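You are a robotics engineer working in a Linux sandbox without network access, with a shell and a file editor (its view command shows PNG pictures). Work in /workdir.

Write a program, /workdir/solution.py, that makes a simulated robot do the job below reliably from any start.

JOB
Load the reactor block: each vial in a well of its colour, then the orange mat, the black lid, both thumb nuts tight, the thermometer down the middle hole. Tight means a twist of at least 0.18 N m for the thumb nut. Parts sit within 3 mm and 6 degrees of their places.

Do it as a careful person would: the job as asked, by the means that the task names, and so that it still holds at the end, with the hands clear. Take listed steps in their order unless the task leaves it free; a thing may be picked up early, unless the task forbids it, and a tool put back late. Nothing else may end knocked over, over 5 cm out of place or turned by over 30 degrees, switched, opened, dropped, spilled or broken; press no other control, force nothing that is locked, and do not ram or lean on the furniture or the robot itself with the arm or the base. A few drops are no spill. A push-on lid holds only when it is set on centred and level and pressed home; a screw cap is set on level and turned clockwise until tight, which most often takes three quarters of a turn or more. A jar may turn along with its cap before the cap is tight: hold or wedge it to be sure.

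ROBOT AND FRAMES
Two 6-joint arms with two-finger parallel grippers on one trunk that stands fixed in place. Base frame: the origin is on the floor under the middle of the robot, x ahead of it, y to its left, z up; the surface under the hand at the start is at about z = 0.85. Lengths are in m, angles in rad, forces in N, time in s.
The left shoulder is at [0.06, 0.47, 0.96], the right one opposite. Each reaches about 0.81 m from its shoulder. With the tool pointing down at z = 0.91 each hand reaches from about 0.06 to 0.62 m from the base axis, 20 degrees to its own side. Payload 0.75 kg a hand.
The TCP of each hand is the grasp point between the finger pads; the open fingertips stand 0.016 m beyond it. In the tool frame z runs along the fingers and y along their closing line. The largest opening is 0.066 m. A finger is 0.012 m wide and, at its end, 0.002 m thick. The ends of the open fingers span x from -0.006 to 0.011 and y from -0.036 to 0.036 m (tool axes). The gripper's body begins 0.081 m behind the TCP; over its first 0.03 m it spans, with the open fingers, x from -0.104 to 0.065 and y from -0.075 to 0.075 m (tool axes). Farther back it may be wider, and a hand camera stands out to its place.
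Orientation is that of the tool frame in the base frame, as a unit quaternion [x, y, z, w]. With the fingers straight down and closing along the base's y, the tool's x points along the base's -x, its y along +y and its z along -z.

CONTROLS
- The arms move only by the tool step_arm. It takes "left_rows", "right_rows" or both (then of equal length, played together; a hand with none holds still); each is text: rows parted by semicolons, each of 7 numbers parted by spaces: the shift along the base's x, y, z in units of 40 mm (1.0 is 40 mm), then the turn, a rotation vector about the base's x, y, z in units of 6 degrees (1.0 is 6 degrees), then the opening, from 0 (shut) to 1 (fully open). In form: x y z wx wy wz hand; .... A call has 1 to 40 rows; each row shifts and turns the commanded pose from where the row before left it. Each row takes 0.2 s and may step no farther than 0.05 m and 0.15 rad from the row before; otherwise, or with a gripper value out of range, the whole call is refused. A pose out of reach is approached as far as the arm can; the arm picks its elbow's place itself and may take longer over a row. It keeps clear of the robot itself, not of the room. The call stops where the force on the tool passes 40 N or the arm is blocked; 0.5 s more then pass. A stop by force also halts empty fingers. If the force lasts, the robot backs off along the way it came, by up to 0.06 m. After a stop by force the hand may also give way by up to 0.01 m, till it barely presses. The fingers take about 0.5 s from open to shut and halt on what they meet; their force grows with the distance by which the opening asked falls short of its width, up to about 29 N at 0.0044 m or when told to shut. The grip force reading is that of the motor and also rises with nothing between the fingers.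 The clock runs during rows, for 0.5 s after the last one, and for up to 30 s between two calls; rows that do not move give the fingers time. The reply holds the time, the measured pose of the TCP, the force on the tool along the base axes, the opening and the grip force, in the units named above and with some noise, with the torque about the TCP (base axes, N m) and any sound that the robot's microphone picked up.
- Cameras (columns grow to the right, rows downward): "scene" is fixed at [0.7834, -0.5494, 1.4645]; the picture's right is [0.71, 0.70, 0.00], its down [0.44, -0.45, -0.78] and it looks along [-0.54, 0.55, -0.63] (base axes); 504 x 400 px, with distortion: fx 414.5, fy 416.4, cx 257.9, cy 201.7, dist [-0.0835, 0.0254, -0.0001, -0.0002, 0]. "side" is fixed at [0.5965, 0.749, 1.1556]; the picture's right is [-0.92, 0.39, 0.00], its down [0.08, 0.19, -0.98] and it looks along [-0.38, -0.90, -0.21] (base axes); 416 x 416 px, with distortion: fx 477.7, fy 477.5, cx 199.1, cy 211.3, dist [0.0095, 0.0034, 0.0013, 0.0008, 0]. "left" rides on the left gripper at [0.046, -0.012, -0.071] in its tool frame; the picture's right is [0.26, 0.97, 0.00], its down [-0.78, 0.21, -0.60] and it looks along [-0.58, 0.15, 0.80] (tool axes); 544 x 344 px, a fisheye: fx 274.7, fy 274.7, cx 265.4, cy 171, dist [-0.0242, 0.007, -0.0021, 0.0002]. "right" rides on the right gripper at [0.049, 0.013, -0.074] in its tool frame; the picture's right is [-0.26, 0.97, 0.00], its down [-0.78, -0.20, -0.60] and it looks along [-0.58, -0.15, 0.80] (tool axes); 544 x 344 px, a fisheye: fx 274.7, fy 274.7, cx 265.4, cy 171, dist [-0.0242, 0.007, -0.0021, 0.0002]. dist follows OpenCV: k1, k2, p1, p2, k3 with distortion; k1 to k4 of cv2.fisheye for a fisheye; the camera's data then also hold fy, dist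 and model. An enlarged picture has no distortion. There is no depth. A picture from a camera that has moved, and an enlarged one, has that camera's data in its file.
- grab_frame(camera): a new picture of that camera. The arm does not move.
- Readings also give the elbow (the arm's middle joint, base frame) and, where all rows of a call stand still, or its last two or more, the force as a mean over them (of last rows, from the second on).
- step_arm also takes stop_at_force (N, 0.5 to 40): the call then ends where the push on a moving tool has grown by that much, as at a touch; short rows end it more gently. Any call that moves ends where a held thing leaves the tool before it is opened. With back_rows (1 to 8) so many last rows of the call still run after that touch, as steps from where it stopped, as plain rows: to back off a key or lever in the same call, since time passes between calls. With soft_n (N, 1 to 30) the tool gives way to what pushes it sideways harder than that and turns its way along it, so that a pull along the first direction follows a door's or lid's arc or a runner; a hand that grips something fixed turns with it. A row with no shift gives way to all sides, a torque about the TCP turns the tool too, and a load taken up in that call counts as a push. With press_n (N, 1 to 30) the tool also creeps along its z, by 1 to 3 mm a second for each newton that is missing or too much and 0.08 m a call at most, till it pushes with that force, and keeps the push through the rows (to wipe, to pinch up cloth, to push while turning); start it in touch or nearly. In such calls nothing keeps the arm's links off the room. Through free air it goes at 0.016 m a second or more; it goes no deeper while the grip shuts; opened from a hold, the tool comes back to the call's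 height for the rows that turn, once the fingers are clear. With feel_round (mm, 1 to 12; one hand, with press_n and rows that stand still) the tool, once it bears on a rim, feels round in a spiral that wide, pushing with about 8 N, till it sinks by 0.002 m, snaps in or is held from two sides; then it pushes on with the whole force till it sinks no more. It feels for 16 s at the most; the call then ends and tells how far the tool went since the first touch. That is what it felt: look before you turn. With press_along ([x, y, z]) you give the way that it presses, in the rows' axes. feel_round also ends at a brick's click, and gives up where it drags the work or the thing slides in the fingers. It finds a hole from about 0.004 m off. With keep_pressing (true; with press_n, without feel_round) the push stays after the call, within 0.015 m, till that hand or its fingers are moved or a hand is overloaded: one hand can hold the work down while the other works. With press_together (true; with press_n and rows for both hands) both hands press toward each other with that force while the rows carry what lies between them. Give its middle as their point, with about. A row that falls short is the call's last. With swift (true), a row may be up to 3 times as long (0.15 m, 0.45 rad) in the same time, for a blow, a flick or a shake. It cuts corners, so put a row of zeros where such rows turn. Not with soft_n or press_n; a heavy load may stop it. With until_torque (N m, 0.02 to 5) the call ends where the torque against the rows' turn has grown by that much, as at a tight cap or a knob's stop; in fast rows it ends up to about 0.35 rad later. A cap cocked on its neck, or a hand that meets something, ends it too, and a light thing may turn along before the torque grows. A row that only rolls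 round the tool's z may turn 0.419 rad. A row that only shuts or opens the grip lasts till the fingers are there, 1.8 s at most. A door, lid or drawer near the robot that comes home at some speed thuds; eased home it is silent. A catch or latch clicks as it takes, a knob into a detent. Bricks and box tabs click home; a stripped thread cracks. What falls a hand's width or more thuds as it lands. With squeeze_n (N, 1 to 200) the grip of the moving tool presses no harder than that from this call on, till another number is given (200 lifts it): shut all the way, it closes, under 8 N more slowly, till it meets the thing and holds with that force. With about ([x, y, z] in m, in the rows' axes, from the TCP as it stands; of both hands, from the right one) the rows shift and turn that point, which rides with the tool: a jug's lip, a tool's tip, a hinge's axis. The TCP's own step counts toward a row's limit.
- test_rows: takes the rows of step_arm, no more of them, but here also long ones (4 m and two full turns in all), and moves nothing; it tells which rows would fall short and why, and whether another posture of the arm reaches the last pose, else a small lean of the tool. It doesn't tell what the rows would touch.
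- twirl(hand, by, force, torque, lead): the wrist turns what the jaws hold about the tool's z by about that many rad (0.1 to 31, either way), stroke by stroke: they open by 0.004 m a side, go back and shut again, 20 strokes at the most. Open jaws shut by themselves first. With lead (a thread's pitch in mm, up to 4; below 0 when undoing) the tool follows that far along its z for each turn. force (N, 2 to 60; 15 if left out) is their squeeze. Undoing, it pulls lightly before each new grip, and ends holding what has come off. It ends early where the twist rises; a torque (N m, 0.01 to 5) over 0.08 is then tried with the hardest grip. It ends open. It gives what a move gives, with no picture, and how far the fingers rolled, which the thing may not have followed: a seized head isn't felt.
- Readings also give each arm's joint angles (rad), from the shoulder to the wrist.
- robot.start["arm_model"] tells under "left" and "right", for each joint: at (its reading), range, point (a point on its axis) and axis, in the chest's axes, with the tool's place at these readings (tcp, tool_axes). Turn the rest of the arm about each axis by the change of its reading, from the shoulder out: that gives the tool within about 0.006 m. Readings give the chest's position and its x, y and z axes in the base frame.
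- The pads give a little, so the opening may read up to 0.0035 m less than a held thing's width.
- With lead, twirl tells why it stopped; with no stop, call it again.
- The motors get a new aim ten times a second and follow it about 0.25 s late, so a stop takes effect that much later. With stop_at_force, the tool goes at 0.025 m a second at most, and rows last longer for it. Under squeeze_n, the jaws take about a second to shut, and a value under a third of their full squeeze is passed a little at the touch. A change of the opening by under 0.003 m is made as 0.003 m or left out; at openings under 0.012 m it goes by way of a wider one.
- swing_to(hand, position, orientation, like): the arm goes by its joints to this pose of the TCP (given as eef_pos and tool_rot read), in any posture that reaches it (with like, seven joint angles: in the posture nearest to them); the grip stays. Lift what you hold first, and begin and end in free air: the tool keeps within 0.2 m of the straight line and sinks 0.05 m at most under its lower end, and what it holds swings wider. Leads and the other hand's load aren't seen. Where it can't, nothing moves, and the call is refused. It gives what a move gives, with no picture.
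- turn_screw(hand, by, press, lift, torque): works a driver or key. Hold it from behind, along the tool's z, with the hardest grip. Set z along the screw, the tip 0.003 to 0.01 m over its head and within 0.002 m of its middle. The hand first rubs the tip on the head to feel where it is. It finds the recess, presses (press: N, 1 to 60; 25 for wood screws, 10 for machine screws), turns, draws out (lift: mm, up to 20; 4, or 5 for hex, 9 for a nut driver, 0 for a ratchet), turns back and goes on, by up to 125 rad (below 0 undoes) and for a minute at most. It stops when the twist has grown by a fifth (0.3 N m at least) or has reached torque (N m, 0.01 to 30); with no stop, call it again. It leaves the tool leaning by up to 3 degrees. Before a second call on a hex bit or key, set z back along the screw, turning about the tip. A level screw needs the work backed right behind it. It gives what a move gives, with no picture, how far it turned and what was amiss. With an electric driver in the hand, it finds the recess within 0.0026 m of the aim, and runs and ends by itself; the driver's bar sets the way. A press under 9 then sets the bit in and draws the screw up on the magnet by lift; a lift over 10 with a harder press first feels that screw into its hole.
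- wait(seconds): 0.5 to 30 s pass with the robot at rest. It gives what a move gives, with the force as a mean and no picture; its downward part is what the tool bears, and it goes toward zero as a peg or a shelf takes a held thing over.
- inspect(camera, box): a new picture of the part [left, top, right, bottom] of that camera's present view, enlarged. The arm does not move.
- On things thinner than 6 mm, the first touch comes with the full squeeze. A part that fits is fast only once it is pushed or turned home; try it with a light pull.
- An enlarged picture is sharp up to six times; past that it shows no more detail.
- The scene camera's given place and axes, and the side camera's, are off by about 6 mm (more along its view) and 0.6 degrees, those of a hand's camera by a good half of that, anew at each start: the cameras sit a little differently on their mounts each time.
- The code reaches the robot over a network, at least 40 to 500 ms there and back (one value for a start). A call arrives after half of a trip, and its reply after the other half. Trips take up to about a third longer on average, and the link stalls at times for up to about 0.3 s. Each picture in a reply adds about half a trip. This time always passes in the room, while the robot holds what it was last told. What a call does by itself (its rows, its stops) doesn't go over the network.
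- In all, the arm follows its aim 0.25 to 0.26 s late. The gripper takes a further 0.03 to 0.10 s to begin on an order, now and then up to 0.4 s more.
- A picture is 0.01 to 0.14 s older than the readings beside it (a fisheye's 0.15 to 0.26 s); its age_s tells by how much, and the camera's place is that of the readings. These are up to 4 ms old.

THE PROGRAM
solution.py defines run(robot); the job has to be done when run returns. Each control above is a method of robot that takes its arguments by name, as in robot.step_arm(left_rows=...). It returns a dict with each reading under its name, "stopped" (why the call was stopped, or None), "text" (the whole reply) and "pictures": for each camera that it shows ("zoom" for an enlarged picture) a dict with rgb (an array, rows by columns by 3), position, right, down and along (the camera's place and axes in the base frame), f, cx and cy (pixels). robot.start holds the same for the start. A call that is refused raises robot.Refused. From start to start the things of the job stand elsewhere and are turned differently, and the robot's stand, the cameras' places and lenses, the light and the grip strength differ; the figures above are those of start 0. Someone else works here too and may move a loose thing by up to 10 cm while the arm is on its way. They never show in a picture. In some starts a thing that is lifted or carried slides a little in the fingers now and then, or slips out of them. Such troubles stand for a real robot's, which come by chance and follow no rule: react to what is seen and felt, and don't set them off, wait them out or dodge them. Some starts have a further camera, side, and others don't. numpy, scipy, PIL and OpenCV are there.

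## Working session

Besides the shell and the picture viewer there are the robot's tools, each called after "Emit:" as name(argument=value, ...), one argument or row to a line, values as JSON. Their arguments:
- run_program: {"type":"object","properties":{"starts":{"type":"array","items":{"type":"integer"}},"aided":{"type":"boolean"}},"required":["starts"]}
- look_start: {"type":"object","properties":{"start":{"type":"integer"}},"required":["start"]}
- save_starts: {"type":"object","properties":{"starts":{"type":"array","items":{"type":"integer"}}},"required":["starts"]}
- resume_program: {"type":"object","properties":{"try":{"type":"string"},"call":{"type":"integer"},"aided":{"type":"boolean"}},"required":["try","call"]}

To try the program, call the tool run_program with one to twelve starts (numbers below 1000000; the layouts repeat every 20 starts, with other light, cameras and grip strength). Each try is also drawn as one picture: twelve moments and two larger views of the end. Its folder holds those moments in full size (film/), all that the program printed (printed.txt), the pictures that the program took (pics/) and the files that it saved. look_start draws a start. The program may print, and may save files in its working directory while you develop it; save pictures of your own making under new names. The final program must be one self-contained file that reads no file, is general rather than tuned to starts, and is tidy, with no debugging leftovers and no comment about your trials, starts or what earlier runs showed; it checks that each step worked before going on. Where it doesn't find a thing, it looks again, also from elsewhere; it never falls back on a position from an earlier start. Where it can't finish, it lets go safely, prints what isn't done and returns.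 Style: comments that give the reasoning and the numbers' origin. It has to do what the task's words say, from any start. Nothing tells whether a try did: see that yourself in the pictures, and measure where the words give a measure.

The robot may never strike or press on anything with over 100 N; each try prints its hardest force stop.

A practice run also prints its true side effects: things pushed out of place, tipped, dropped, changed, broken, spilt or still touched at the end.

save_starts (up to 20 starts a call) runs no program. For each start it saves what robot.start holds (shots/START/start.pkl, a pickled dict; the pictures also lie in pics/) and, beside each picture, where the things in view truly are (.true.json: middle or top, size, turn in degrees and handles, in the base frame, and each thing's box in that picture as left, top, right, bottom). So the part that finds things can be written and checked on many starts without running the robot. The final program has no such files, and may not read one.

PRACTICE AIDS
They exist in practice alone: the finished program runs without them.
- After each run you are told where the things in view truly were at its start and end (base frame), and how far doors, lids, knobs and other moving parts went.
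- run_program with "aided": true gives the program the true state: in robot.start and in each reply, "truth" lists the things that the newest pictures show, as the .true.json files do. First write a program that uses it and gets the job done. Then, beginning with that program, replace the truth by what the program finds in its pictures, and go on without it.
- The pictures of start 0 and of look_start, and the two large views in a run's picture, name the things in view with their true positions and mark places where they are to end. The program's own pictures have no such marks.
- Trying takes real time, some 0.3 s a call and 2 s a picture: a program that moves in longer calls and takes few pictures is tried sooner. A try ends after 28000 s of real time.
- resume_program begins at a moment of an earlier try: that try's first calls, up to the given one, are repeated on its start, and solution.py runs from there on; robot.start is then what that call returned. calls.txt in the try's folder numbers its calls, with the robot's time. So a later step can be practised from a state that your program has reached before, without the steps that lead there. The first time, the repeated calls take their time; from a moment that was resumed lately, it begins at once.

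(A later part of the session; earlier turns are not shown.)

```bash
cd /workdir && cat src/p4*.py
```

```text
# ---------------------------------------------------------------- the things
# All sizes were measured in enlarged pictures. A loose thing's origin is the middle of its
# underside, with z up as it is to sit on the block.

COLOURS = ("red", "yellow", "green", "blue", "purple")
BLOCK_TOP, RACK_TOP, HOLE_FLOOR, BAR_TOP = 0.8843, 0.868, 0.854, 0.86
STUD_TOP = 0.933
# Heights of the undersides on the block: each part lies on the one before it.
WELL_FLOOR, MAT_SEAT, LID_SEAT, NUT_SEAT = 0.858, 0.903, 0.908, 0.918


def prism(T, half_length, half_width, top, radius=0.0):
    """An obstacle: a rounded rectangle about T's origin that stands up to the height `top`."""
    return [T[0, 3], T[1, 3], np.arctan2(T[1, 0], T[0, 0]), half_length, half_width, radius, top]


def gap(points, prisms):
    """How far each point is from the nearest prism. Heights are surer than places, and count double."""
    x, y, heading, half_length, half_width, radius, top = np.transpose(prisms)
    d = ((points[..., :2] @ [1, 1j])[..., None] - x - 1j * y) * np.exp(-1j * heading)
    a, b = abs(d.real) - half_length, abs(d.imag) - half_width
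    aside = np.hypot(a.clip(0), b.clip(0)) + np.maximum(a, b).clip(None, 0) - radius
    return np.maximum(aside, 2 * (points[..., 2:] - top)).min(-1)


def box_outline(eye, half_length, half_width, height, feature):
    """The silhouette of a box seen from above: its lower edges where the eye sees a side, else the upper."""
    edges = []
    for out, along, half, span in ((X, Y, half_length, half_width), (Y, X, half_width, half_length)):
        for sign in (-1, 1):
            middle = sign * half * out + (0 if sign * eye @ out > half else height) * Z
            edges.append(segment(middle - span * along, middle + span * along, sign * out, int(span / (3 * MM))))
    return np.vstack(edges), feature


class Block(Grid):
    pitch, height, lengthwise = 30 * MM, BLOCK_TOP, Y
    radius, inside, feature = 12.6 * MM, 9.4 * MM, staticmethod(vividness)  # the coloured rings
    faintest = 0.05  # they are thin, and pale in bright light
    studs = np.array([[-89 * MM, 0, 0], [89 * MM, 0, 0]])
    search_wide = dict(reaches=(6 * MM, 3 * MM, 1.5 * MM, 0.7 * MM))
    colours = None

    def outline(self, eye):
        if self.colours is None:
            return super().outline(eye)
        return [(circle(self.radius, 0, mark[:2]), tint(colour)) for mark, colour in zip(self.marks, self.colours)]

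    def read_colours(self, pictures):
        """Notes the colour of each well's ring."""
        rings = carry(self.pose, [circle(11 * MM, 0, mark[:2])[:, :3] for mark in self.marks])
        votes = sum(np.array([(tint(c)(p.sample(p.project(rings))) * p.shows(rings)).sum(1) for c in COLOURS]) for p in pictures)
        self.colours = [COLOURS[k] for k in votes.argmax(0)]

    def prisms(self):
        return [prism(self.pose, 104 * MM, 29 * MM, BLOCK_TOP),
                *(prism(self.pose @ pose(stud), 0, 0, STUD_TOP, 4 * MM) for stud in self.studs)]


def stud_outline(eye):
    """An M6 stud, about the middle of its chamfered tip."""
    far = circle(3 * MM, -MM)
    return [(np.vstack([flanks(eye, 3 * MM, -12 * MM, -MM, 5), far[far[:, 6:8] @ eye[:2] < 0], circle(2.1 * MM, count=16)]), None)]


def hole_outline(eye):
    """The middle hole of the lid: its chamfer and its bore."""
    return [(np.vstack([circle(3.65 * MM), circle(2.7 * MM, -MM)]), None)]


class Rack(Grid):
    pitch, height, lengthwise = 42 * MM, RACK_TOP, X
    radius, inside, feature = 7.55 * MM, 0, staticmethod(darkness)  # the holes
    faintest = 0.14
    tube = np.array([84 * MM, 63 * MM, 0])  # holds the thermometer; two short pegs stand in line with it

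    def prisms(self):
        return [prism(self.pose @ pose(21.5 * MM * Y), 104 * MM, 61.5 * MM, RACK_TOP),
                prism(self.pose @ pose(self.tube), 0, 0, 0.925, 6 * MM),
                *(prism(self.pose @ pose(self.tube * [k, 1, 0]), 0, 0, RACK_TOP + 10 * MM, 3 * MM) for k in (-1, 0))]


class Round:
    """A thing made of cylinders (radius, from, to), pinched across its axis at `grip_height`."""
    spins = turns(Z, np.arange(0, 360, 15) * DEG)
    spin_doubt = 0.01 * DEG  # its turn about its axis neither shows nor matters
    search = dict(span=7 * MM, reaches=(1.5 * MM, MM, 0.6 * MM))  # for fits from a pose that may be stale
    leads = np.zeros((1, 3))  # what has to meet a hole or a stud
    pose = None

    def __init__(self):
        self.hull = np.vstack([circle(r, z, count=12)[:, :3] for r, *ends in self.solids for z in ends])
        self.width = 2 * max(r for r, _, _ in self.solids)
        self.length, self.opening = self.solids[-1][2], self.width + 11 * MM
        self.grasps = np.array([tool_pose(self.grip_height * Z, 0, lean * DEG) @ pose(-PAD) for lean in range(-170, 181, 10)])
        self.awkward = np.zeros(len(self.grasps))

    def seated_outline(self, eye):
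        return self.outline(eye)

    def doubt_at(self, T, aside=3 * MM, heading=4 * DEG):
        """How far off it may be where it rests, in its own axes. What it rests on fixes its height and tilt."""
        if abs(T[2, 2]) > 0.7:
            return np.array([aside, aside, 1.5 * MM, DEG, DEG, self.spin_doubt])
        return np.array([1.5 * MM, aside, aside, heading, 2 * DEG, self.spin_doubt])

    def lying_poses(self, spot, half_turns):
        """Poses on its side, 30 degrees apart, with its middle over a spot."""
        headings = np.arange(0, 180 * half_turns, 30) * DEG
        return [axis_pose(spot + self.width / 2 * Z, [np.cos(h), np.sin(h), 0]) @ pose(-self.middle) for h in headings]

    def right_way(self, T, pictures):
        return T

    def prisms(self):
        axis = self.pose[:3, 2]
        lying, out = norm(axis[:2]), []
        for r, low, high in self.solids:
            T = pose(carry(self.pose, (low + high) / 2 * Z), np.arctan2(axis[1], axis[0]) * Z)
            half = (high - low) / 2
            out.append(prism(T, half * lying, r * lying, T[2, 3] + half * abs(axis[2]) + r * lying, r * abs(axis[2])))
        return out


def body(thing, above=0.0):
    """Points round the part of a thing that stands over this height."""
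    return np.maximum(carry(thing.pose, thing.hull), [-9, -9, above])


def axis_pose(at, axis):
    """The pose of a round thing with its z along `axis` and its y level."""
    axis = unit(np.asarray(axis, float))
    heading = np.arctan2(axis[1], axis[0])
    return pose(at, heading * Z) @ pose(turn=np.arccos(axis[2]) * Y)


class Vial(Round):
    solids = [(7.5 * MM, 0, 45 * MM)]
    grip_height, rise, squeeze = 37 * MM, 40 * MM, 20
    label = (7.7 * MM, 13.5 * MM, 41.5 * MM)
    middle = 27.5 * MM * Z  # of the label

    def __init__(self, colour):
        super().__init__()
        self.colour, self.name = colour, colour + " vial"

    def outline(self, eye):
        r, low, high = self.label
        curves = flanks(eye, r, low + MM, high - MM), near_arc(eye, r, low, -1), near_arc(eye, r, high, 1)
        return [(np.vstack(curves), tint(self.colour))]

    def seated_outline(self, eye):
        """In a well, only the label's upper edge stands out from the ring of the same colour."""
        return [(near_arc(eye, self.label[0], self.label[2], 1, 60), tint(self.colour))]

    def resting_poses(self, spot):
        return [pose(spot), *self.lying_poses(spot, 1)]

    def right_way(self, T, pictures):
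        """A lying label looks the same from both ends. At the base, 13 mm of glinting glass stand beyond it."""
        if T[2, 2] > 0.5:
            return T
        glass, other = MM * np.mgrid[0:1, -5:5:21j, 0:9:37j].reshape(3, -1).T, T @ pose(2 * self.middle, np.pi * Y)
        glints = [sum(np.sum(p.sample(p.project(points), roughness(p.rgb)) * p.shows(points)) for p in pictures)
                  for points in (carry(T, glass), carry(other, glass))]
        note("glints", np.round(glints))  # DEV
        return T if glints[0] > glints[1] else other


class Nut(Round):
    name = "thumb nut"
    solids = [(7.7 * MM, 0, 5 * MM), (13.4 * MM, 5 * MM, 16 * MM)]
    grip_height, rise, squeeze = 9 * MM, 30 * MM, 30
    middle = 10 * MM * Z  # of the head

    def outline(self, eye):
        rim, collar, low, high = 13.05 * MM, 7.7 * MM, 4.8 * MM, 16 * MM
        steep = abs(unit(eye - 8 * MM * Z)[2])
        curves = [(flanks(eye, rim, low, high, int(2 + 10 * (1 - steep**2))), None)]
        if eye[2] > high:
            curves += [(circle(rim, high, count=36), None), (near_arc(eye, rim, low, -1), None)]
        elif eye[2] < 0:
            curves += [(circle(rim, low, count=36), None), (near_arc(eye, rim, high, 1), None), (circle(collar), None)]
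        else:
            curves += [(np.vstack([near_arc(eye, rim, low, -1), near_arc(eye, rim, high, 1), near_arc(eye, collar, 0, -1)]), None)]
        if steep > 0.4:
            curves.append((circle(3.3 * MM, high * (eye[2] > 0), count=16), None))
        return curves

    def resting_poses(self, spot):
        return [pose(spot), pose(spot + self.length * Z, np.pi * X), *self.lying_poses(spot, 2)]


class Thermometer(Round):
    name = "thermometer"
    solids = [(2 * MM, 0, 55 * MM), (13.5 * MM, 55 * MM, 69 * MM)]
    grip_height, rise, squeeze = 61 * MM, 64 * MM, 30
    drawn = False  # out of its tube, the stem shows

    def outline(self, eye):
        head = np.vstack([flanks(eye, 13.5 * MM, 57 * MM, 66 * MM, 6), near_arc(eye, 13.5 * MM, 55.5 * MM, -1)])
        dial = circle(12.15 * MM, 69 * MM, count=36) if eye[2] > 80 * MM else near_arc(eye, 12.15 * MM, 69 * MM, -1)
        hidden = 12 * MM * max(eye[2] - 55 * MM, 0) / max(norm(eye[:2]) - 13.5 * MM, MM)  # by the head
        if self.drawn and hidden < 48 * MM:
            head = np.vstack([head, flanks(eye, 2 * MM, 2 * MM, 53 * MM - hidden, 12), near_arc(eye, 2 * MM, 0, -1, 16)])
        return [(head, None), (dial, lightness)]


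class Plate:
    """The mat or the lid: a hole for each stud and one in the middle. It is pinched across its
    width, at or near the middle, with the tips `bite` over its underside."""
    spins = turns(Z, [0, np.pi])
    width, opening, rise = 58 * MM, FULL_OPENING, 42 * MM
    spin_doubt = 2 * DEG
    search, leads = Block.search_wide, Block.studs
    pose = None

    def __init__(self, name, seat, thickness, feature, bites, squeeze):
        self.name, self.seat, self.thickness, self.feature, self.squeeze = name, seat, thickness, feature, squeeze
        self.hull = np.array(list(itertools.product((-104 * MM, 0, 104 * MM), (-29 * MM, 29 * MM), (0, thickness))))
        choices = list(itertools.product(bites, (0, 15, 30), (0, -2, 2), range(0, 51, 5)))
        self.grasps = np.array([tool_pose([-back * MM, aside * MM, bite + 2 * MM], 0, lean * DEG) @ pose(-PAD)
                                for bite, back, aside, lean in choices])
        self.awkward = np.array([(bite != bites[0]) + back / 20 + abs(aside) for bite, back, aside, _ in choices])

    def outline(self, eye):
        holes = np.vstack([circle(3.45 * MM, self.thickness, (x * MM, 0), 12) for x in (-89, 89)])
        return [box_outline(eye, 104 * MM, 29 * MM, self.thickness, self.feature), (holes, darkness)]

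    seated_outline = outline

    def doubt_at(self, T):
        return np.array([3 * MM, 3 * MM, MM, 0.5 * DEG, 0.5 * DEG, self.spin_doubt])

    def prisms(self):
        return [prism(self.pose, 104 * MM, 29 * MM, carry(self.pose, self.hull)[:, 2].max())]
```

```bash
cd /workdir && cat src/p3*.py src/p5*.py
```

```text
# ---------------------------------------------------------------- calibrating the arms
# The readings are some degrees off, far too much for these fits. The block's ten rings and the
# rack's ten holes are exact grids on level faces, so views of them show each arm's errors.


class Grid:
    """Two rows of five round marks on a level face. Its pose is their middle, x along the rows."""

    pose = None

    def __init__(self):
        self.marks = self.pitch * np.array([[i, j, 0] for j in (-0.5, 0.5) for i in range(-2, 3)])

    def outline(self, eye):
        return [(np.vstack([circle(self.radius, 0, mark[:2], 20) for mark in self.marks]), self.feature)]

    def spot(self, picture):
        """The grid's pose, the marks that show and their places, if it is anywhere in the picture."""
        rgb, seen = picture.from_above(self.height)
        level, r = self.feature(rgb), self.radius / MM
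        score = ring_mean(level, self.inside / MM, r) - ring_mean(level, r + 1, r + 3)
        if self.inside:
            score = np.minimum(score, ring_mean(level, self.inside / MM, r) - ring_mean(level, 0, self.inside / MM - 1))
        else:  # the block's wells are dark too, but have coloured rims
            score *= ring_mean(vividness(rgb) > 0.25, 0, 25) < 0.1
        met, spots = match(self.marks, peaks(score * (ring_mean(seen, 0, r + 3) > 0.99), self.faintest))
        if len(met) < 7 or np.ptp(self.marks[met, 0]) < np.ptp(self.marks[:, 0]):
            return None  # without both end columns, it could be a column off
        found = level_pose(self.marks[met], spots, self.height)
        return found, self.marks[met], picture.project(np.c_[spots, np.full(len(spots), self.height)])

    def search(self, pictures):
        """Finds the grid afresh. Gives the sightings that agree: (picture, grid, marks, places)."""
        found = [(picture, *spot) for picture in pictures if (spot := self.spot(picture))]
        if found:
            middles = np.array([T[:3, 3] for _, T, _, _ in found])
            T = found[np.argmin(norm(middles - middles[:, None]).sum(1))][1]
            self.pose = T if T[:3, 0] @ self.lengthwise > 0 else T @ turns(Z, np.pi)
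        return [(picture, self, marks * np.sign(T[:3, 0] @ self.pose[:3, 0]), uv)
                for picture, T, marks, uv in found if norm(T[:3, 3] - self.pose[:3, 3]) < 0.08]

    def trace(self, pictures):
        """The same, finer, by the marks' edges near where they are expected."""
        sightings = []
        for picture in pictures:
            marks = self.marks[picture.shows(carry(self.pose, self.marks))]
            if len(marks) >= 5:
                T, support = fit(self.outline, self.pose, [picture], [4 * MM] * 3 + [2 * DEG] * 3)
                if support > 0.6:
                    sightings.append((picture, self, marks, picture.project(carry(T, marks))))
        return sightings


def fingertip_outline(eye, opening=FULL_OPENING):
    """The last 25 mm of the open fingers as the hand's camera sees them; slopes as measured."""
    curves = []
    for side in (-1, 1):
        def corner(x, y, up):
            return np.array([x * MM, side * (opening / 2 + y * MM), TIP - up * MM])
        curves += [segment(corner(8.67, 2.53, 2), corner(12.97, 13.18, 25), [1, side, 0], 12),
                   segment(corner(7.3, 0, 0), corner(-0.7, 0, 0), [0, -side, 0], 6),
                   segment(corner(-2.38, 0.2, 2), corner(-10.73, 2.5, 25), [0, -side, 0], 12)]
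    return [(np.vstack(curves), darkness)]


def find_fingertips(pictures):
    """Where the corners of the open fingertips lie in the arm's camera, whose place on its mount
    may be over a centimetre off. In the mean of several pictures the fingers stand out sharp."""
    mean = copy.copy(pictures[0])
    mean.rgb = np.mean([p.rgb for p in pictures], 0)
    curve = fingertip_outline(None)[0][0]
    shifts = np.mgrid[-12:13, -12:13, -24:25:2].reshape(3, -1).T * MM @ mean.camera[:3, :3].T
    inside, outside = (mean.sample(mean.project(shifts[:, None] + carry(mean.tool, curve[:, :3] + d * unit(curve[:, 6:]))),
                                   darkness(mean.rgb)) for d in (-MM, MM))
    guess = shifted(mean.tool, shifts[np.argmax((inside - outside).sum(1))])
    T, support = fit(fingertip_outline, guess, [mean], [4 * MM] * 3 + [0.5 * DEG] * 3, (2 * MM, MM, MM), hidden=False)
    if support < 0.7:
        raise Trouble(f"the {mean.arm.side} camera doesn't show its fingertips")
    corners = np.array([[x * MM, side * FULL_OPENING / 2, TIP] for x in (-1.7, 8.3) for side in (-1, 1)])
    return mean, corners, mean.project(carry(T, corners))


def adjust(arms, tips, sightings):
    """Finds the arms' errors and the grids' poses that best explain the fingertips' places and
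    the sightings (picture, grid, marks, places). Gives each sighting's miss in pixels."""
    grids = list({id(s[1]): s[1] for s in sightings}.values())
    size = len(ERROR_SIZE)

    def unpack(x):
        errors = {arm: x[k * size:(k + 1) * size] * ERROR_SIZE for k, arm in enumerate(arms)}
        moves = x[len(arms) * size:].reshape(-1, 3)
        return errors, {g: g.pose @ pose([0.02 * m[0], 0.02 * m[1], 0], 0.1 * m[2] * Z) for g, m in zip(grids, moves)}

    cameras = {}

    def misses(x):
        errors, poses = unpack(x)
        out = []
        for picture, grid, marks, uv in sightings:
            key = (picture, errors[picture.arm].tobytes())
            if key not in cameras:
                cameras[key] = picture.arm.tool_at(picture.q, errors[picture.arm]) @ picture.arm.camera_in_tool(errors[picture.arm])
            out.append((picture.project(carry(poses[grid], marks), cameras[key]) - uv).ravel())
        return out + [4 * (p.project(corners, p.arm.camera_in_tool(errors[p.arm])) - uv).ravel() for p, corners, uv in tips]

    def cost(x):  # good to half a pixel; large misses count less than squared
        miss = np.concatenate(misses(x)) / 0.5
        return np.r_[miss / (1 + miss**2 / 4) ** 0.25, x]

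    x = least_squares(cost, np.concatenate([arm.errors / ERROR_SIZE for arm in arms] + [np.zeros(3 * len(grids))]),
                      diff_step=None, ftol=1e-3, max_nfev=25).x
    left_over = [np.sqrt(np.mean(m**2)) for m in misses(x)[:len(sightings)]]
    errors, poses = unpack(x)
    for arm in arms:
        arm.errors = errors[arm]
    for grid in grids:
        grid.pose = poses[grid]
    return np.array(left_over)


def calibrate(arms, grids, pictures):
    """Calibrates both arms from whole pictures taken with open fingers. True if they all agree."""
    tips = [find_fingertips([p for p in pictures if p.arm is arm]) for arm in arms]
    for method in (Grid.search, Grid.search, Grid.trace, Grid.trace):
        sightings = [found for grid in grids for found in method(grid, pictures)]
        if len({grid for _, grid, _, _ in sightings}) < len(grids):
            return False
        misses = adjust(arms, tips, sightings)
        for picture in pictures:
            picture.locate()
    good = [(p.arm, g) for (p, g, _, _), miss in zip(sightings, misses) if miss < 0.8]
    note("cal", [[good.count((a, g)) for g in grids] for a in arms], np.round(np.sort(misses)[-3:], 2), round(np.median(misses), 2))  # DEV
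    return all(sum(a is arm for a, _ in good) >= 6 for arm in arms) and len(good) > 0.85 * len(sightings)


# Views for the survey, as the right arm takes them (the left one mirrors them): at the grid on
# its own side or the other one, a shift from there, heading, lean, roll (degrees) and distance.
# They turn every joint widely, and between them they cover the bench.
SURVEY = [(0, (0, 0), 10, -15, 0, 0.32), (0, (0, 0), -40, 0, -15, 0.23), (0, (0, 0), 0, 10, 20, 0.21),
          (0, (0, 0), 60, 0, 0, 0.24), (0, (0, 0), 110, -10, -10, 0.26), (0, (0, 0), 40, 30, 0, 0.24),
          (0, (-0.1, 0.14), 20, -20, 0, 0.26), (0, (0.1, 0.14), 10, -5, 0, 0.27),
          (1, (0, 0), 15, 0, 20, 0.3), (1, (0, 0), 75, 5, 0, 0.3)]


def view_pose(arm, point, heading, lean, roll, distance):
    """A tool pose that shows the point just over the fingertips (20 degrees off the tool's axis).
    If that is out of reach, the view comes more and more from the arm's own side."""
    for give in np.linspace(0, 1, 11):
        T = tool_pose((0, 0, 0), heading + give * (arm.bearing(point) - heading),
                      lean + give * (35 * DEG - lean), roll * (1 - give))
        sight = arm.mount[:3, 3] + (distance + 0.15 * give) * np.array([-np.sin(20 * DEG), 0, np.cos(20 * DEG)])
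        T[:3, 3] = point - T[:3, :3] @ sight
        T[2, 3] += max(SAFE_HEIGHT + 0.02 - arm.lowest(T), 0)
        if arm.room(T) > 0.03:
            return T
    return None


# ---------------------------------------------------------------- finding the things
# A thing shows at the same place in all pictures only on the plane at its own height. So top
# views, averaged over the pictures, suggest places; fitting the outline there decides.

def paint(rgb):
    """Which of the HUES each RGB value has, by its index; -1 where it is pale or dark."""
    hue, saturation, value = np.moveaxis(cv2.cvtColor(rgb, cv2.COLOR_RGB2HSV), -1, 0)
    nearest = np.argmax(np.cos(DEG * (np.arange(361)[:, None] - list(HUES.values()))), 1)
    return np.where((saturation > 0.38) & (value > 40), nearest[hue.astype(int)], -1)


def roughness(rgb):
    """How sharply the lightness changes at each pixel, from 0 to 1."""
    return np.tanh(np.hypot(*np.gradient(lightness(rgb))) / 0.02)


def top_view(pictures, levels, *heights):
    """The mean of `levels`, a function of a picture's top views at these heights, over the pictures."""
    total, count = 0, 0.5  # what only one picture shows counts less
    for picture in pictures:
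        views, seen = zip(*(picture.from_above(height) for height in heights))
        seen = np.all(seen, 0)
        total, count = total + levels(*views) * seen, count + seen
    return np.float32(total / count)


def best_place(score, height, headings):
    """The level pose with the highest score, to 3 mm. `score` is given a function that reads a
    top view at a point of the thing, for all places of the thing's origin at once."""
    def reader(heading):
        return lambda view, point: np.roll(view[::3, ::3], np.rint(carry(turns(Z, heading), point)[:2] / (-3 * MM)).astype(int), (0, 1))

    scores = np.array([score(reader(heading)) for heading in headings])
    k, i, j = np.unravel_index(scores.argmax(), scores.shape)
    return pose([*GRID[3 * i, 3 * j], height], headings[k] * Z)


def nearest_views(pictures, T, count=8):
    showing = [picture for picture in pictures if picture.shows(T[None, :3, 3])[0]]
    return sorted(showing, key=lambda picture: norm(picture.eye - T[:3, 3]))[:count]


def best_fit(thing, guesses, pictures):
    """Of several ways that a round thing may lie, the one whose outline fits best: (support, pose)."""
    fits = [fit(thing.outline, guess, pictures, thing.doubt_at(guess, 6 * MM, 15 * DEG), (5 * MM, 3 * MM, 1.5 * MM, MM))
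            for guess in guesses]
    return max(((support, T) for T, support in fits), key=lambda found: found[0])


class Bench:
    """What is known of the bench and the things on it."""

    def __init__(self, arms):
        self.arms, self.working = arms, None
        self.block, self.rack = Block(), Rack()
        self.vials = [Vial(colour) for colour in COLOURS * 2]
        self.mat = Plate("orange mat", MAT_SEAT, 5 * MM, tint("orange"), (-2 * MM, 1.2 * MM), 20)
        self.lid = Plate("black lid", LID_SEAT, 10 * MM, darkness, (3 * MM, 5 * MM), 30)
        self.nuts, self.thermometer = [Nut(), Nut()], Thermometer()
        self.things = [*self.vials, self.mat, self.lid, *self.nuts, self.thermometer]
        self.bars = []  # that the mat and the lid lay on
        self.placed = []  # what is on the block, in order

    def loose(self, things):
        return [thing for thing in things if thing not in self.placed and all(arm.load is not thing for arm in self.arms)]

    def cover(self):
        """The block, or the topmost plate on it."""
        return next((plate for plate in (self.lid, self.mat) if plate in self.placed), self.block)

    def move_block(self, move):
        for thing in (self.block, *self.placed):
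            thing.pose = move @ thing.pose

    def obstacles(self, *but):
        things = [p for thing in self.things if thing not in but and thing.pose is not None for p in thing.prisms()]
        return [prism(np.eye(4), 9, 9, BENCH), *self.block.prisms(), *self.rack.prisms(), *self.bars, *things]

    def clutter(self):
        """Other lab ware stands behind the rack (beakers, tubes, a pipette stand) and far to its left (boxes)."""
        return [prism(self.rack.pose @ pose([x, y, 0]), 0.5, half_width, top)
                for x, y, half_width, top in ((0.68, 0, 1, 0.95), (0.69, 0, 0.1, 0.98), (0.665, 0.17, 0.055, 1.14), (0, 0.87, 0.5, 0.92))]

    def floor(self, spot, thing):
        """The height on which a small thing stands at a spot."""
        if thing in self.vials and norm(carry(self.rack.pose, self.rack.marks)[:, :2] - spot).min() < 6 * MM:
            return HOLE_FLOOR
        plates = [plate for plate in self.loose([self.mat, self.lid]) if plate.pose is not None]
        flats = [flat.prisms()[0] for flat in (self.rack, *plates)]
        return max([BENCH] + [flat[-1] for flat in flats if gap(np.r_[spot, 0], [flat]) < 0])

    # ---- looking

    def use(self, arm):
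        """Only one arm is over the bench at a time; the other waits beside its shoulder."""
        for other in self.arms:
            if other is not arm and self.working is not arm:
                other.swing(tool_pose([0.22, 0.52 * np.sign(other.shoulder[1]), 1.08], 0))
        self.working = arm

    def tour(self, number):
        """Takes pictures of the whole bench with both arms. Each tour looks from other places."""
        grids, pictures, turn = (self.block, self.rack), [], 25 * np.sin(2 * number)
        for k, arm in sorted(enumerate(self.arms), key=lambda item: item[1] is not self.working):
            if arm.load:
                continue
            self.use(arm)
            for other, shift, heading, lean, roll, distance in SURVEY:
                grid, mirror = grids[(k + other) % 2], 1 - 2 * k
                middle = [0.42, 0.13 if grid is self.rack else -0.13, grid.height] if grid.pose is None else grid.pose[:3, 3]
                T = view_pose(arm, np.add(middle, [*shift, 0]), mirror * (heading + turn) * DEG, lean * DEG, mirror * roll * DEG, distance)
                if T is not None:
                    arm.opening, arm.keep_off = FULL_OPENING, [] if self.rack.pose is None else self.clutter()
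                    arm.swing(T)
                    pictures.append(arm.look())
                for grid in grids:
                    if grid.pose is None:
                        grid.search(pictures[-1:])
        return pictures

    def close_ups(self, thing, middle):
        """Two enlarged pictures of a small thing, from both sides of the nearest free arm."""
        arm = min(self.arms, key=lambda arm: norm(arm.shoulder - middle) + (arm.load is not None))
        others = [body(vial) for vial in self.vials if vial.pose is not None and vial is not thing]
        self.use(arm)
        pictures = []
        for turn in (-50 * DEG, 50 * DEG):
            if (T := view_pose(arm, middle, arm.bearing(middle) + turn, 10 * DEG, 0, 0.17)) is not None:
                arm.swing(T)
                picture = arm.look(middle + (thing.length / 2 + 12 * MM) * np.r_[np.eye(3), -np.eye(3)])
                pictures.append(picture.without(*(points for points in others if picture.hides(points, middle))))
        return pictures

    # ---- finding

    def spots(self, score, least, floor, thing):
        """The best places in a top view where the thing can rest at about this height, with that height."""
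        found = [np.r_[spot, self.floor(spot, thing)] for spot in peaks(score, least, most=80)]
        return [spot for spot in found if abs(spot[2] - floor) < 6 * MM and gap(spot, [self.block.prisms()[0], *self.clutter()]) > 0
                and carry(inverse(self.rack.pose), spot)[0] > -0.175][:4]  # the bench's front edge

    def find_block(self, pictures):
        """Finds the block again: by the plate on it, or else by the colours in and round its wells."""
        top = self.cover()
        if top is self.block:
            colours = np.arange(len(COLOURS))[:, None, None]
            views = [ring_mean(view, 0, 13) for view in top_view(pictures, lambda view: paint(view) == colours, BLOCK_TOP)]
            guess = best_place(lambda at: sum(at(views[COLOURS.index(c)], mark).clip(0, 0.2) for c, mark in zip(top.colours, top.marks)),
                               BLOCK_TOP, np.arange(0, 360, 4) * DEG)
            guesses = [top.pose, guess]
        else:
            guesses = [top.pose, self.plate_place(top, pictures, top.seat)]
        for guess in guesses:
            move = guess @ inverse(top.pose)
            hiding = [carry(move, body(thing, top.pose[2, 3])) for thing in self.placed if thing.prisms()[-1][-1] > top.prisms()[0][-1] + MM]
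            views = [picture.without(*hiding) for picture in nearest_views(pictures, guess)]
            T, support = fit(top.outline, guess, views, [5 * MM, 5 * MM, MM, 0.2 * DEG, 0.2 * DEG, 3 * DEG], **Block.search_wide)
            note("find block", round(support, 2), change(top.pose, T))  # DEV
            if support > 0.6:
                return self.move_block((T if T[:3, 0] @ top.pose[:3, 0] > 0 else T @ turns(Z, np.pi)) @ inverse(top.pose))
        raise Trouble("the block is nowhere to be seen")

    @staticmethod
    def plate_place(plate, pictures, height):
        view = cv2.blur(top_view(pictures, plate.feature, height + plate.thickness), (3, 3))
        edge = box_outline(Z, 104 * MM, 29 * MM, 0, None)[0][::3]
        return best_place(lambda at: sum((at(view, p[:3] - 6 * MM * p[6:]) - at(view, p[:3] + 6 * MM * p[6:])).clip(0, 0.2) for p in edge),
                          height, np.arange(0, 180, 4) * DEG)

    def find_plate(self, plate, pictures):
        for height in BAR_TOP, BLOCK_TOP, plate.seat, STUD_TOP:  # the last three, if it has slipped on its way
            guess = self.plate_place(plate, pictures, height)
            T, support = fit(plate.outline, guess, nearest_views(pictures, guess), [5 * MM] * 3 + [2 * DEG] * 3, **plate.search)
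            note("plate", plate.name, round(support, 2), change(guess, T))  # DEV
            if support > 0.6:
                plate.pose = T
                return

    def identify(self, thing, middle):
        """Tells from close-ups whether the thing is at this place, and which way up. Gives its pose or None."""
        views = self.close_ups(thing, middle)
        if views:
            support, T = best_fit(thing, thing.resting_poses(np.r_[middle[:2], self.floor(middle[:2], thing)]), views)
            note("close", thing.name, round(support, 2), round(T[2, 2]), carry(T, thing.middle).round(3))  # DEV
            return thing.right_way(T, views) if support > 0.6 else None

    def settle_on(self, things, suggestions, pictures):
        """Gives like things their poses, from the best of the suggestions (each a list of poses at
        one spot). Only a standing vial is plain from afar."""
        kind, things, taken = things[0], list(things), []
        fits = [best_fit(kind, guesses, views) for guesses in suggestions if (views := nearest_views(pictures, guesses[0]))]
        fits = sorted((found for found in fits if found[0] > 0.4), key=lambda found: -found[0])
        note("fits", kind.name, [(round(float(s), 2), round(T[2, 2])) for s, T in fits[:4]])  # DEV
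        for support, T in fits[:6]:
            middle = carry(T, kind.middle)
            if things and all(norm((middle - other)[:2]) > 0.8 * kind.width for other in taken):
                if kind not in self.vials or T[2, 2] < 0.5 or support < 0.55:
                    T = self.identify(things[0], middle)
                if T is not None and all(norm((carry(T, kind.middle) - other)[:2]) > 0.8 * kind.width for other in taken):
                    things.pop(0).pose = T
                    taken.append(carry(T, kind.middle))

    def find_vials(self, pictures):
        colours, floors = np.arange(len(COLOURS))[:, None, None], (BENCH + 2 * MM, RACK_TOP)
        # Seen from above, the label covers the axis between these heights.
        standing = [top_view(pictures, lambda low, high: (paint(low) == colours) & (paint(high) == colours),
                             floor + 11 * MM, floor + 24 * MM) for floor in floors]
        lying = [top_view(pictures, lambda view: paint(view) == colours, floor + 9 * MM) for floor in floors]
        for k, colour in enumerate(COLOURS):
            vials, suggestions = [vial for vial in self.loose(self.vials) if vial.colour == colour], []
            for floor, upright, flat in zip(floors, standing, lying) if vials else ():
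                for spot in self.spots(ring_mean(upright[k], 0, 7) - ring_mean(upright[k], 14, 20), 0.1, floor, vials[0]):
                    suggestions.append(vials[0].resting_poses(spot)[:1])
                for spot in self.spots(ring_mean(flat[k], 0, 13) - ring_mean(flat[k], 20, 26), 0.35, floor, vials[0]):
                    suggestions.append(vials[0].resting_poses(spot)[1:])
            if vials:
                self.settle_on(vials, suggestions, pictures)

    def find_nuts(self, pictures):
        """A nut mirrors what is round it, so it is told by its dark hole or, on its side, by its glints."""
        def hole(rgb):
            return np.tanh((ring_mean(darkness(rgb), 0, 2.5) - ring_mean(darkness(rgb), 4.5, 7)) / 0.15)

        nuts, suggestions = self.loose(self.nuts), []
        known = [body(thing) for thing in (*self.vials, self.thermometer) if thing.pose is not None]
        pictures = [picture.without(*known) for picture in pictures]
        for floor in BENCH, RACK_TOP:
            holes = top_view(pictures, hole, floor + 15 * MM)
            glints = ring_mean(top_view(pictures, roughness, floor + 13 * MM), 0, 10)
            suggestions += [nuts[0].resting_poses(spot)[:2] for spot in self.spots(holes, 0.15, floor, nuts[0])]
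            suggestions += [nuts[0].resting_poses(spot)[2:] for spot in self.spots(glints, 0.6, floor, nuts[0])]
        self.settle_on(nuts, suggestions, pictures)

    def find_thermometer(self, pictures):
        thing, guess = self.thermometer, self.rack.pose @ pose(self.rack.tube + 2 * MM * Z)
        thing.drawn = False
        T, support = fit(thing.outline, guess, nearest_views(pictures, guess), thing.doubt_at(guess, 2 * MM, DEG))
        note("thermometer", round(support, 2), change(guess, T))  # DEV
        if support > 0.5:
            thing.pose = T

    def take_stock(self, pictures):
        """Finds all that is not yet on the block, as if it had never been seen."""
        for thing in self.loose(self.things):
            thing.pose = None
        for plate in self.loose([self.mat, self.lid]):
            self.find_plate(plate, pictures)
            if plate.pose is not None and len(self.bars) < 4 and abs(plate.pose[2, 3] - BAR_TOP) < 4 * MM:
                self.bars += [prism(plate.pose @ pose(x * X), 6 * MM, 40 * MM, BAR_TOP) for x in (-55 * MM, 55 * MM)]
        for things, find in ([self.thermometer], self.find_thermometer), (self.vials, self.find_vials), (self.nuts, self.find_nuts):
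            if self.loose(things):
                find(pictures)
```

```bash
cd /workdir && cat src/p6*.py src/p7*.py
```

```text
# ---------------------------------------------------------------- choosing grasps

def hand_costs(arm, thing, at, grasps, obstacles, clutter):
    """For each grasp and spin of a thing that rests at pose `at`: what it costs this arm, and the
    tool's pose. Leaning costs, and so does nearness to obstacles and joint limits; 1 is a little awkward."""
    tools = at @ thing.spins @ grasps[:, None]
    lean, roll = np.arccos(np.clip(-tools[..., 2, 2], -1, 1)), abs(tools[..., 2, 1])
    room = np.minimum(arm.room(tools), arm.room(shifted(tools, thing.rise * Z)))
    cost = (lean / (25 * DEG)) ** 2 + 3 * (1 - room / 0.4).clip(0) ** 2 + (roll / 0.1) ** 2
    cost[(room < 0.01) | (lean > 56 * DEG) | (roll > 0.3)] = np.inf
    points = hand_points(thing.opening)
    near = [p for p in obstacles if gap(at[:3, 3] * [1, 1, 0], [p]) < 0.2]
    for index in map(tuple, np.argwhere(np.isfinite(cost))):
        hand = carry(tools[index], points)
        clear = gap(hand[hand[:, 2] < max(SAFE_HEIGHT, hand[:, 2].min() + MM)], near).min()
        cost[index] += np.interp(clear / MM, [-1.5, 1, 2, 3, 5, 10], [30, 9, 2.5, 1, 0.4, 0], left=np.inf)  # a graze, as a last resort
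        cost[index] += 2 * (1 - gap(hand, clutter).min() / (8 * MM)).clip(0) ** 2
    return cost, tools


class Planner(Bench):
    """The ways to carry a thing across the bench."""

    def costs(self, arm, thing, at, grasps):
        """The cost and the tool's pose for each grasp, at its best spin."""
        cost, tools = hand_costs(arm, thing, at, grasps, self.obstacles(thing), self.clutter())
        best = np.arange(len(tools)), cost.argmin(1)
        return cost[best], tools[best]

    def rests(self, thing):
        """Poses in which a round thing can be set down for a new grip: on free patches of the
        bench or of the rack's top, upright. What isn't upright yet may also go on its side."""
        on_bench = np.mgrid[-130:131:10, -400:201:10, 0:1].reshape(3, -1).T * MM + (BENCH - RACK_TOP) * Z
        on_rack = MM * np.array([[x, y, 0] for x in (-63, -21, 21, 63) for y in (0, 45)])
        poses = []
        for spots in carry(self.rack.pose, on_rack), carry(self.rack.pose, on_bench):
            clear = gap(spots, [p for p in self.obstacles(thing) if p[-1] > spots[0, 2] + MM])
            while clear.max() > thing.width / 2 + 12 * MM:
                spot = spots[np.argmax(clear.clip(0, 0.04) - 0.01 * norm(spots - self.block.pose[:3, 3]))]
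                poses.append(pose(spot))
                if thing.pose[2, 2] < 0.5 and spot[2] < BENCH + MM and clear.max() > 0.04 and len(poses) < 60:
                    poses += thing.lying_poses(spot, 2)[::3]
                clear[norm(spots - spot) < 0.04] = 0
        return poses

    def route(self, thing, goals, care):
        """The first leg of the easiest way to any of the goals: an arm, its pose for the pick and
        where it takes the thing. `care` weighs how awkward the hand is at the goal."""
        places, tables = [thing.pose, *goals], []
        for more in ([], self.rests(thing) if isinstance(thing, (Vial, Nut)) else []):
            places += more
            tables += [[self.costs(arm, thing, at, thing.grasps) for arm in self.arms] for at in places[len(tables):]]
            cost = np.array([[c + thing.awkward / 2 for c, _ in table] for table in tables])
            cost[1:len(goals) + 1] *= care
            legs = cost[:, None] + cost + 4  # each grip is a risk of its own
            leg = legs.min((2, 3))
            leg[:, 0] = np.inf
            left = np.array([0 if 0 < k <= len(goals) else np.inf for k in range(len(places))])
            for _ in range(4):
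                left = np.minimum(left, (leg + left).min(1))
            if left[0] < 9:  # no way by a second grip could be much better
                break
        if np.isinf(left[0]):
            raise Trouble(f"no hand can take the {thing.name} there")
        to = np.argmin(leg[0] + left)
        a, grasp = np.unravel_index(legs[0, to].argmin(), cost.shape[1:])
        note("route", thing.name, self.arms[a].side, "to", "goal" if to <= len(goals) else places[to][:3, 3].round(3), "cost", round(left[0], 1), cost[0, a, grasp].round(1), cost[to, a, grasp].round(1), "lean", [round(np.degrees(np.arccos(min(1, -tables[k][a][1][grasp][2, 2])))) for k in (0, to)])  # DEV
        return self.arms[a], tables[0][a][1][grasp], places[to]

    def stroke(self, nut):
        """An arm and its grasps, 15 degrees apart, along the best clockwise stroke round a nut on its
        stud. Upright, that is a roll of the wrist alone; the hand leans only to reach far."""
        choices = []
        for arm, lean in itertools.product(self.arms, (0, 10, 20, 30, 40)):
            grasp = tool_pose(nut.grip_height * Z, 0, lean * DEG) @ pose(-PAD * [lean > 0, 0, 1])
            cost = hand_costs(arm, nut, nut.pose, grasp[None], self.obstacles(nut), self.clutter())[0][0]
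            cost = np.tile(cost[::-1], 2) - (lean / 25) ** 2
            for ok, run in itertools.groupby(range(len(cost)), lambda k: cost[k] < 2.5):
                run = list(run)[:len(nut.spins) - 1]
                if ok and len(run) > 2:
                    worth = (len(run) - 1) / (2 + lean / 5 + cost[run].mean())
                    choices.append((worth, arm, np.tile(nut.spins[::-1], (2, 1, 1))[run] @ grasp))
        if not choices:
            raise Trouble("no hand can turn the thumb nut")
        return max(choices, key=lambda choice: choice[0])[1:]


# ---------------------------------------------------------------- picking up and setting down

class Hands(Planner):
    """Moves things. Each move is aimed by a fresh picture, as they may shift or slide in the fingers."""

    def check(self, arm, thing):
        """Looks closely where a thing should be, and notes where it is."""
        picture = arm.look(body(thing))
        vials = [body(vial) for vial in self.vials if vial.pose is not None and isinstance(thing, (Vial, Nut))]
        picture = picture.without(*(points for points in vials if picture.hides(points, body(thing).mean(0))))
        T, support = fit(thing.outline, thing.pose, [picture], thing.doubt_at(thing.pose), **thing.search)
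        note("check", thing.name, round(support, 2), change(thing.pose, T))  # DEV
        if support < 0.45:
            raise Trouble(f"the {thing.name} isn't where it was")
        thing.pose = T

    def measure_load(self, arm):
        """Notes how the load sits in the fingers. If it has slid, it may have turned between the pads too."""
        thing, fits = arm.load, []
        picture = arm.look(carry(arm.tool @ arm.held, thing.hull))
        for angle in np.array([0, -10, 10, -22, 22]) * DEG:
            guess = picture.tool @ pose(PAD, angle * Y) @ pose(-PAD) @ arm.held
            fits.append(fit(thing.outline, guess, [picture], [2 * MM] * 3 + [3 * DEG, 3 * DEG, thing.spin_doubt], **thing.search))
            if fits[0][1] > 0.7:
                break
        T, support = max(fits, key=lambda found: found[1])
        note("load", thing.name, round(support, 2), change(arm.held, inverse(picture.tool) @ T), "pad", (carry(inverse(T) @ picture.tool, PAD) * 1e3).round(1), *[round(f[1], 2) for f in fits[1:]])  # DEV
        if support < 0.45 or not arm.grips(thing):
            raise Trouble(f"the {thing.name} has shifted in the fingers")
        thing.pose, arm.held = T, inverse(picture.tool) @ T

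    def close_on(self, arm, thing, T, hover):
        """Brings the open fingers to pose T, coming down by `hover`, and shuts them on the thing."""
        pads, height = PAD + [[0, 20 * MM, 0], [0, -20 * MM, 0]], carry(T, PAD)[2]
        arm.take_aim(T, pads, hover, MM)
        if arm.sink(pads, height) > 3 * MM:
            raise Trouble(f"the fingers met something beside the {thing.name}")
        arm.grip(0, squeeze_n=thing.squeeze)
        note("grip", thing.name, arm.read("gripper_width"), arm.read("grip_force"), change(T, arm.tool))  # DEV
        if not arm.grips(thing):
            raise Trouble(f"the fingers missed the {thing.name}")

    def pick(self, arm, thing, T):
        self.use(arm)
        grasp = inverse(thing.pose) @ T
        arm.opening = thing.opening
        arm.swing(shifted(T, thing.rise * Z))
        self.check(arm, thing)
        self.close_on(arm, thing, thing.pose @ grasp, 16 * MM)
        arm.load, arm.held, arm.origin = thing, inverse(arm.tool) @ thing.pose, thing.pose
        arm.line(shifted(arm.tool, thing.rise * Z), 12 * MM)
        self.measure_load(arm)

    def turned_to_hand(self, arm, goal):
        """The goal, turned about its z so that the hand, as it holds the thing, is best placed."""
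        cost, tools = self.costs(arm, arm.load, goal, inverse(arm.held)[None])
        if np.isinf(cost[0]):
            raise Trouble(f"the {arm.load.name} can't be set there with this grip")
        return tools[0] @ arm.held

    def release(self, arm):
        thing = arm.load
        thing.pose, arm.load = arm.tool @ arm.held, None
        arm.grip(thing.opening)
        arm.line(shifted(arm.tool, 30 * MM * Z), 10 * MM)

    def lower(self, arm, rest):
        """Stands the load on a flat place. The last 2 mm of the way are more than is there, to make sure of the touch."""
        thing, middle = arm.load, arm.held[None, :3, 3]
        arm.take_aim(rest @ inverse(arm.held), middle, 8 * MM, 2 * MM)
        lag = arm.sink(middle, rest[2, 3] - 2 * MM)
        note("set down", round(lag * 1e3, 1), change(rest, arm.tool @ arm.held))  # DEV
        self.release(arm)
        thing.pose = rest

    def set_down(self, arm, rest):
        thing, rest = arm.load, self.turned_to_hand(arm, rest)
        arm.swing(shifted(rest, 20 * MM * Z) @ inverse(arm.held))
        self.measure_load(arm)
        self.lower(arm, rest)
        self.check(arm, thing)

    def put_aside(self, arm):
        """Frees a hand after a mishap: a plate goes back where it was, a small thing on a free patch.
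        If this grip allows no upright pose, it is laid down as it is held."""
        thing = arm.load
        places = [arm.origin] if isinstance(thing, Plate) else self.rests(thing)
        costs = [self.costs(arm, thing, at, inverse(arm.held)[None])[0][0] for at in places]
        if np.isfinite(min(costs)):
            rest = self.turned_to_hand(arm, places[np.argmin(costs)])
        else:
            at = min((T[:3, 3] for T in places), key=lambda at: norm(at - arm.tool[:3, 3]) + 9 * at[2])
            rest = arm.tool @ arm.held
            rest = shifted(rest, [*(at - rest[:3, 3])[:2], at[2] + MM - arm.lowest(arm.tool)])
        arm.swing(shifted(rest, 20 * MM * Z) @ inverse(arm.held))
        self.lower(arm, rest)

    def fetch(self, thing, goals, care=1):
        """Gets a thing into a hand that can take it to one of the goals, setting it down
        in between if need be. Gives that arm and the goal's index."""
        for arm in self.arms:
            if arm.load is thing:
                self.use(arm)
                return arm, 0
        if thing.pose is None:
            raise Trouble(f"the {thing.name} is nowhere to be seen")
        for _ in range(5):
            arm, T, to = self.route(thing, goals, care)
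            self.pick(arm, thing, T)
            for index, goal in enumerate(goals):
                if to is goal:
                    return arm, index
            self.set_down(arm, to)
        raise Trouble(f"the {thing.name} doesn't get any nearer")

    def thread(self, arm, goal, way, sight):
        """Brings the load to `goal` on the block, where the last `way` metres lead into a hole or
        over a stud. `sight` measures the load and the block. If it lands on the rim, it is lifted
        and aimed anew. Gives the goal as it was last seen."""
        on_block, depth = inverse(self.block.pose) @ goal, min(way, 7 * MM)
        for attempt in range(6):
            sight()
            seat = self.block.pose @ on_block
            T, leads = seat @ inverse(arm.held), carry(arm.held, arm.load.leads)
            rim = shifted(T, way * Z)
            arm.take_aim(rim, leads, 6 * MM, 0.5 * MM)
            short = arm.sink(leads, seat[2, 3] + way - depth)
            note("rim", attempt, round(short * 1e3, 1), change(shifted(seat, (way - depth) * Z), arm.tool @ arm.held))  # DEV
            if short < 2.5 * MM and (depth == way or arm.slide_down(T, leads)):
                return seat
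            arm.line(shifted(rim, 10 * MM * Z), 6 * MM)
        raise Trouble(f"the {arm.load.name} doesn't go in")
```

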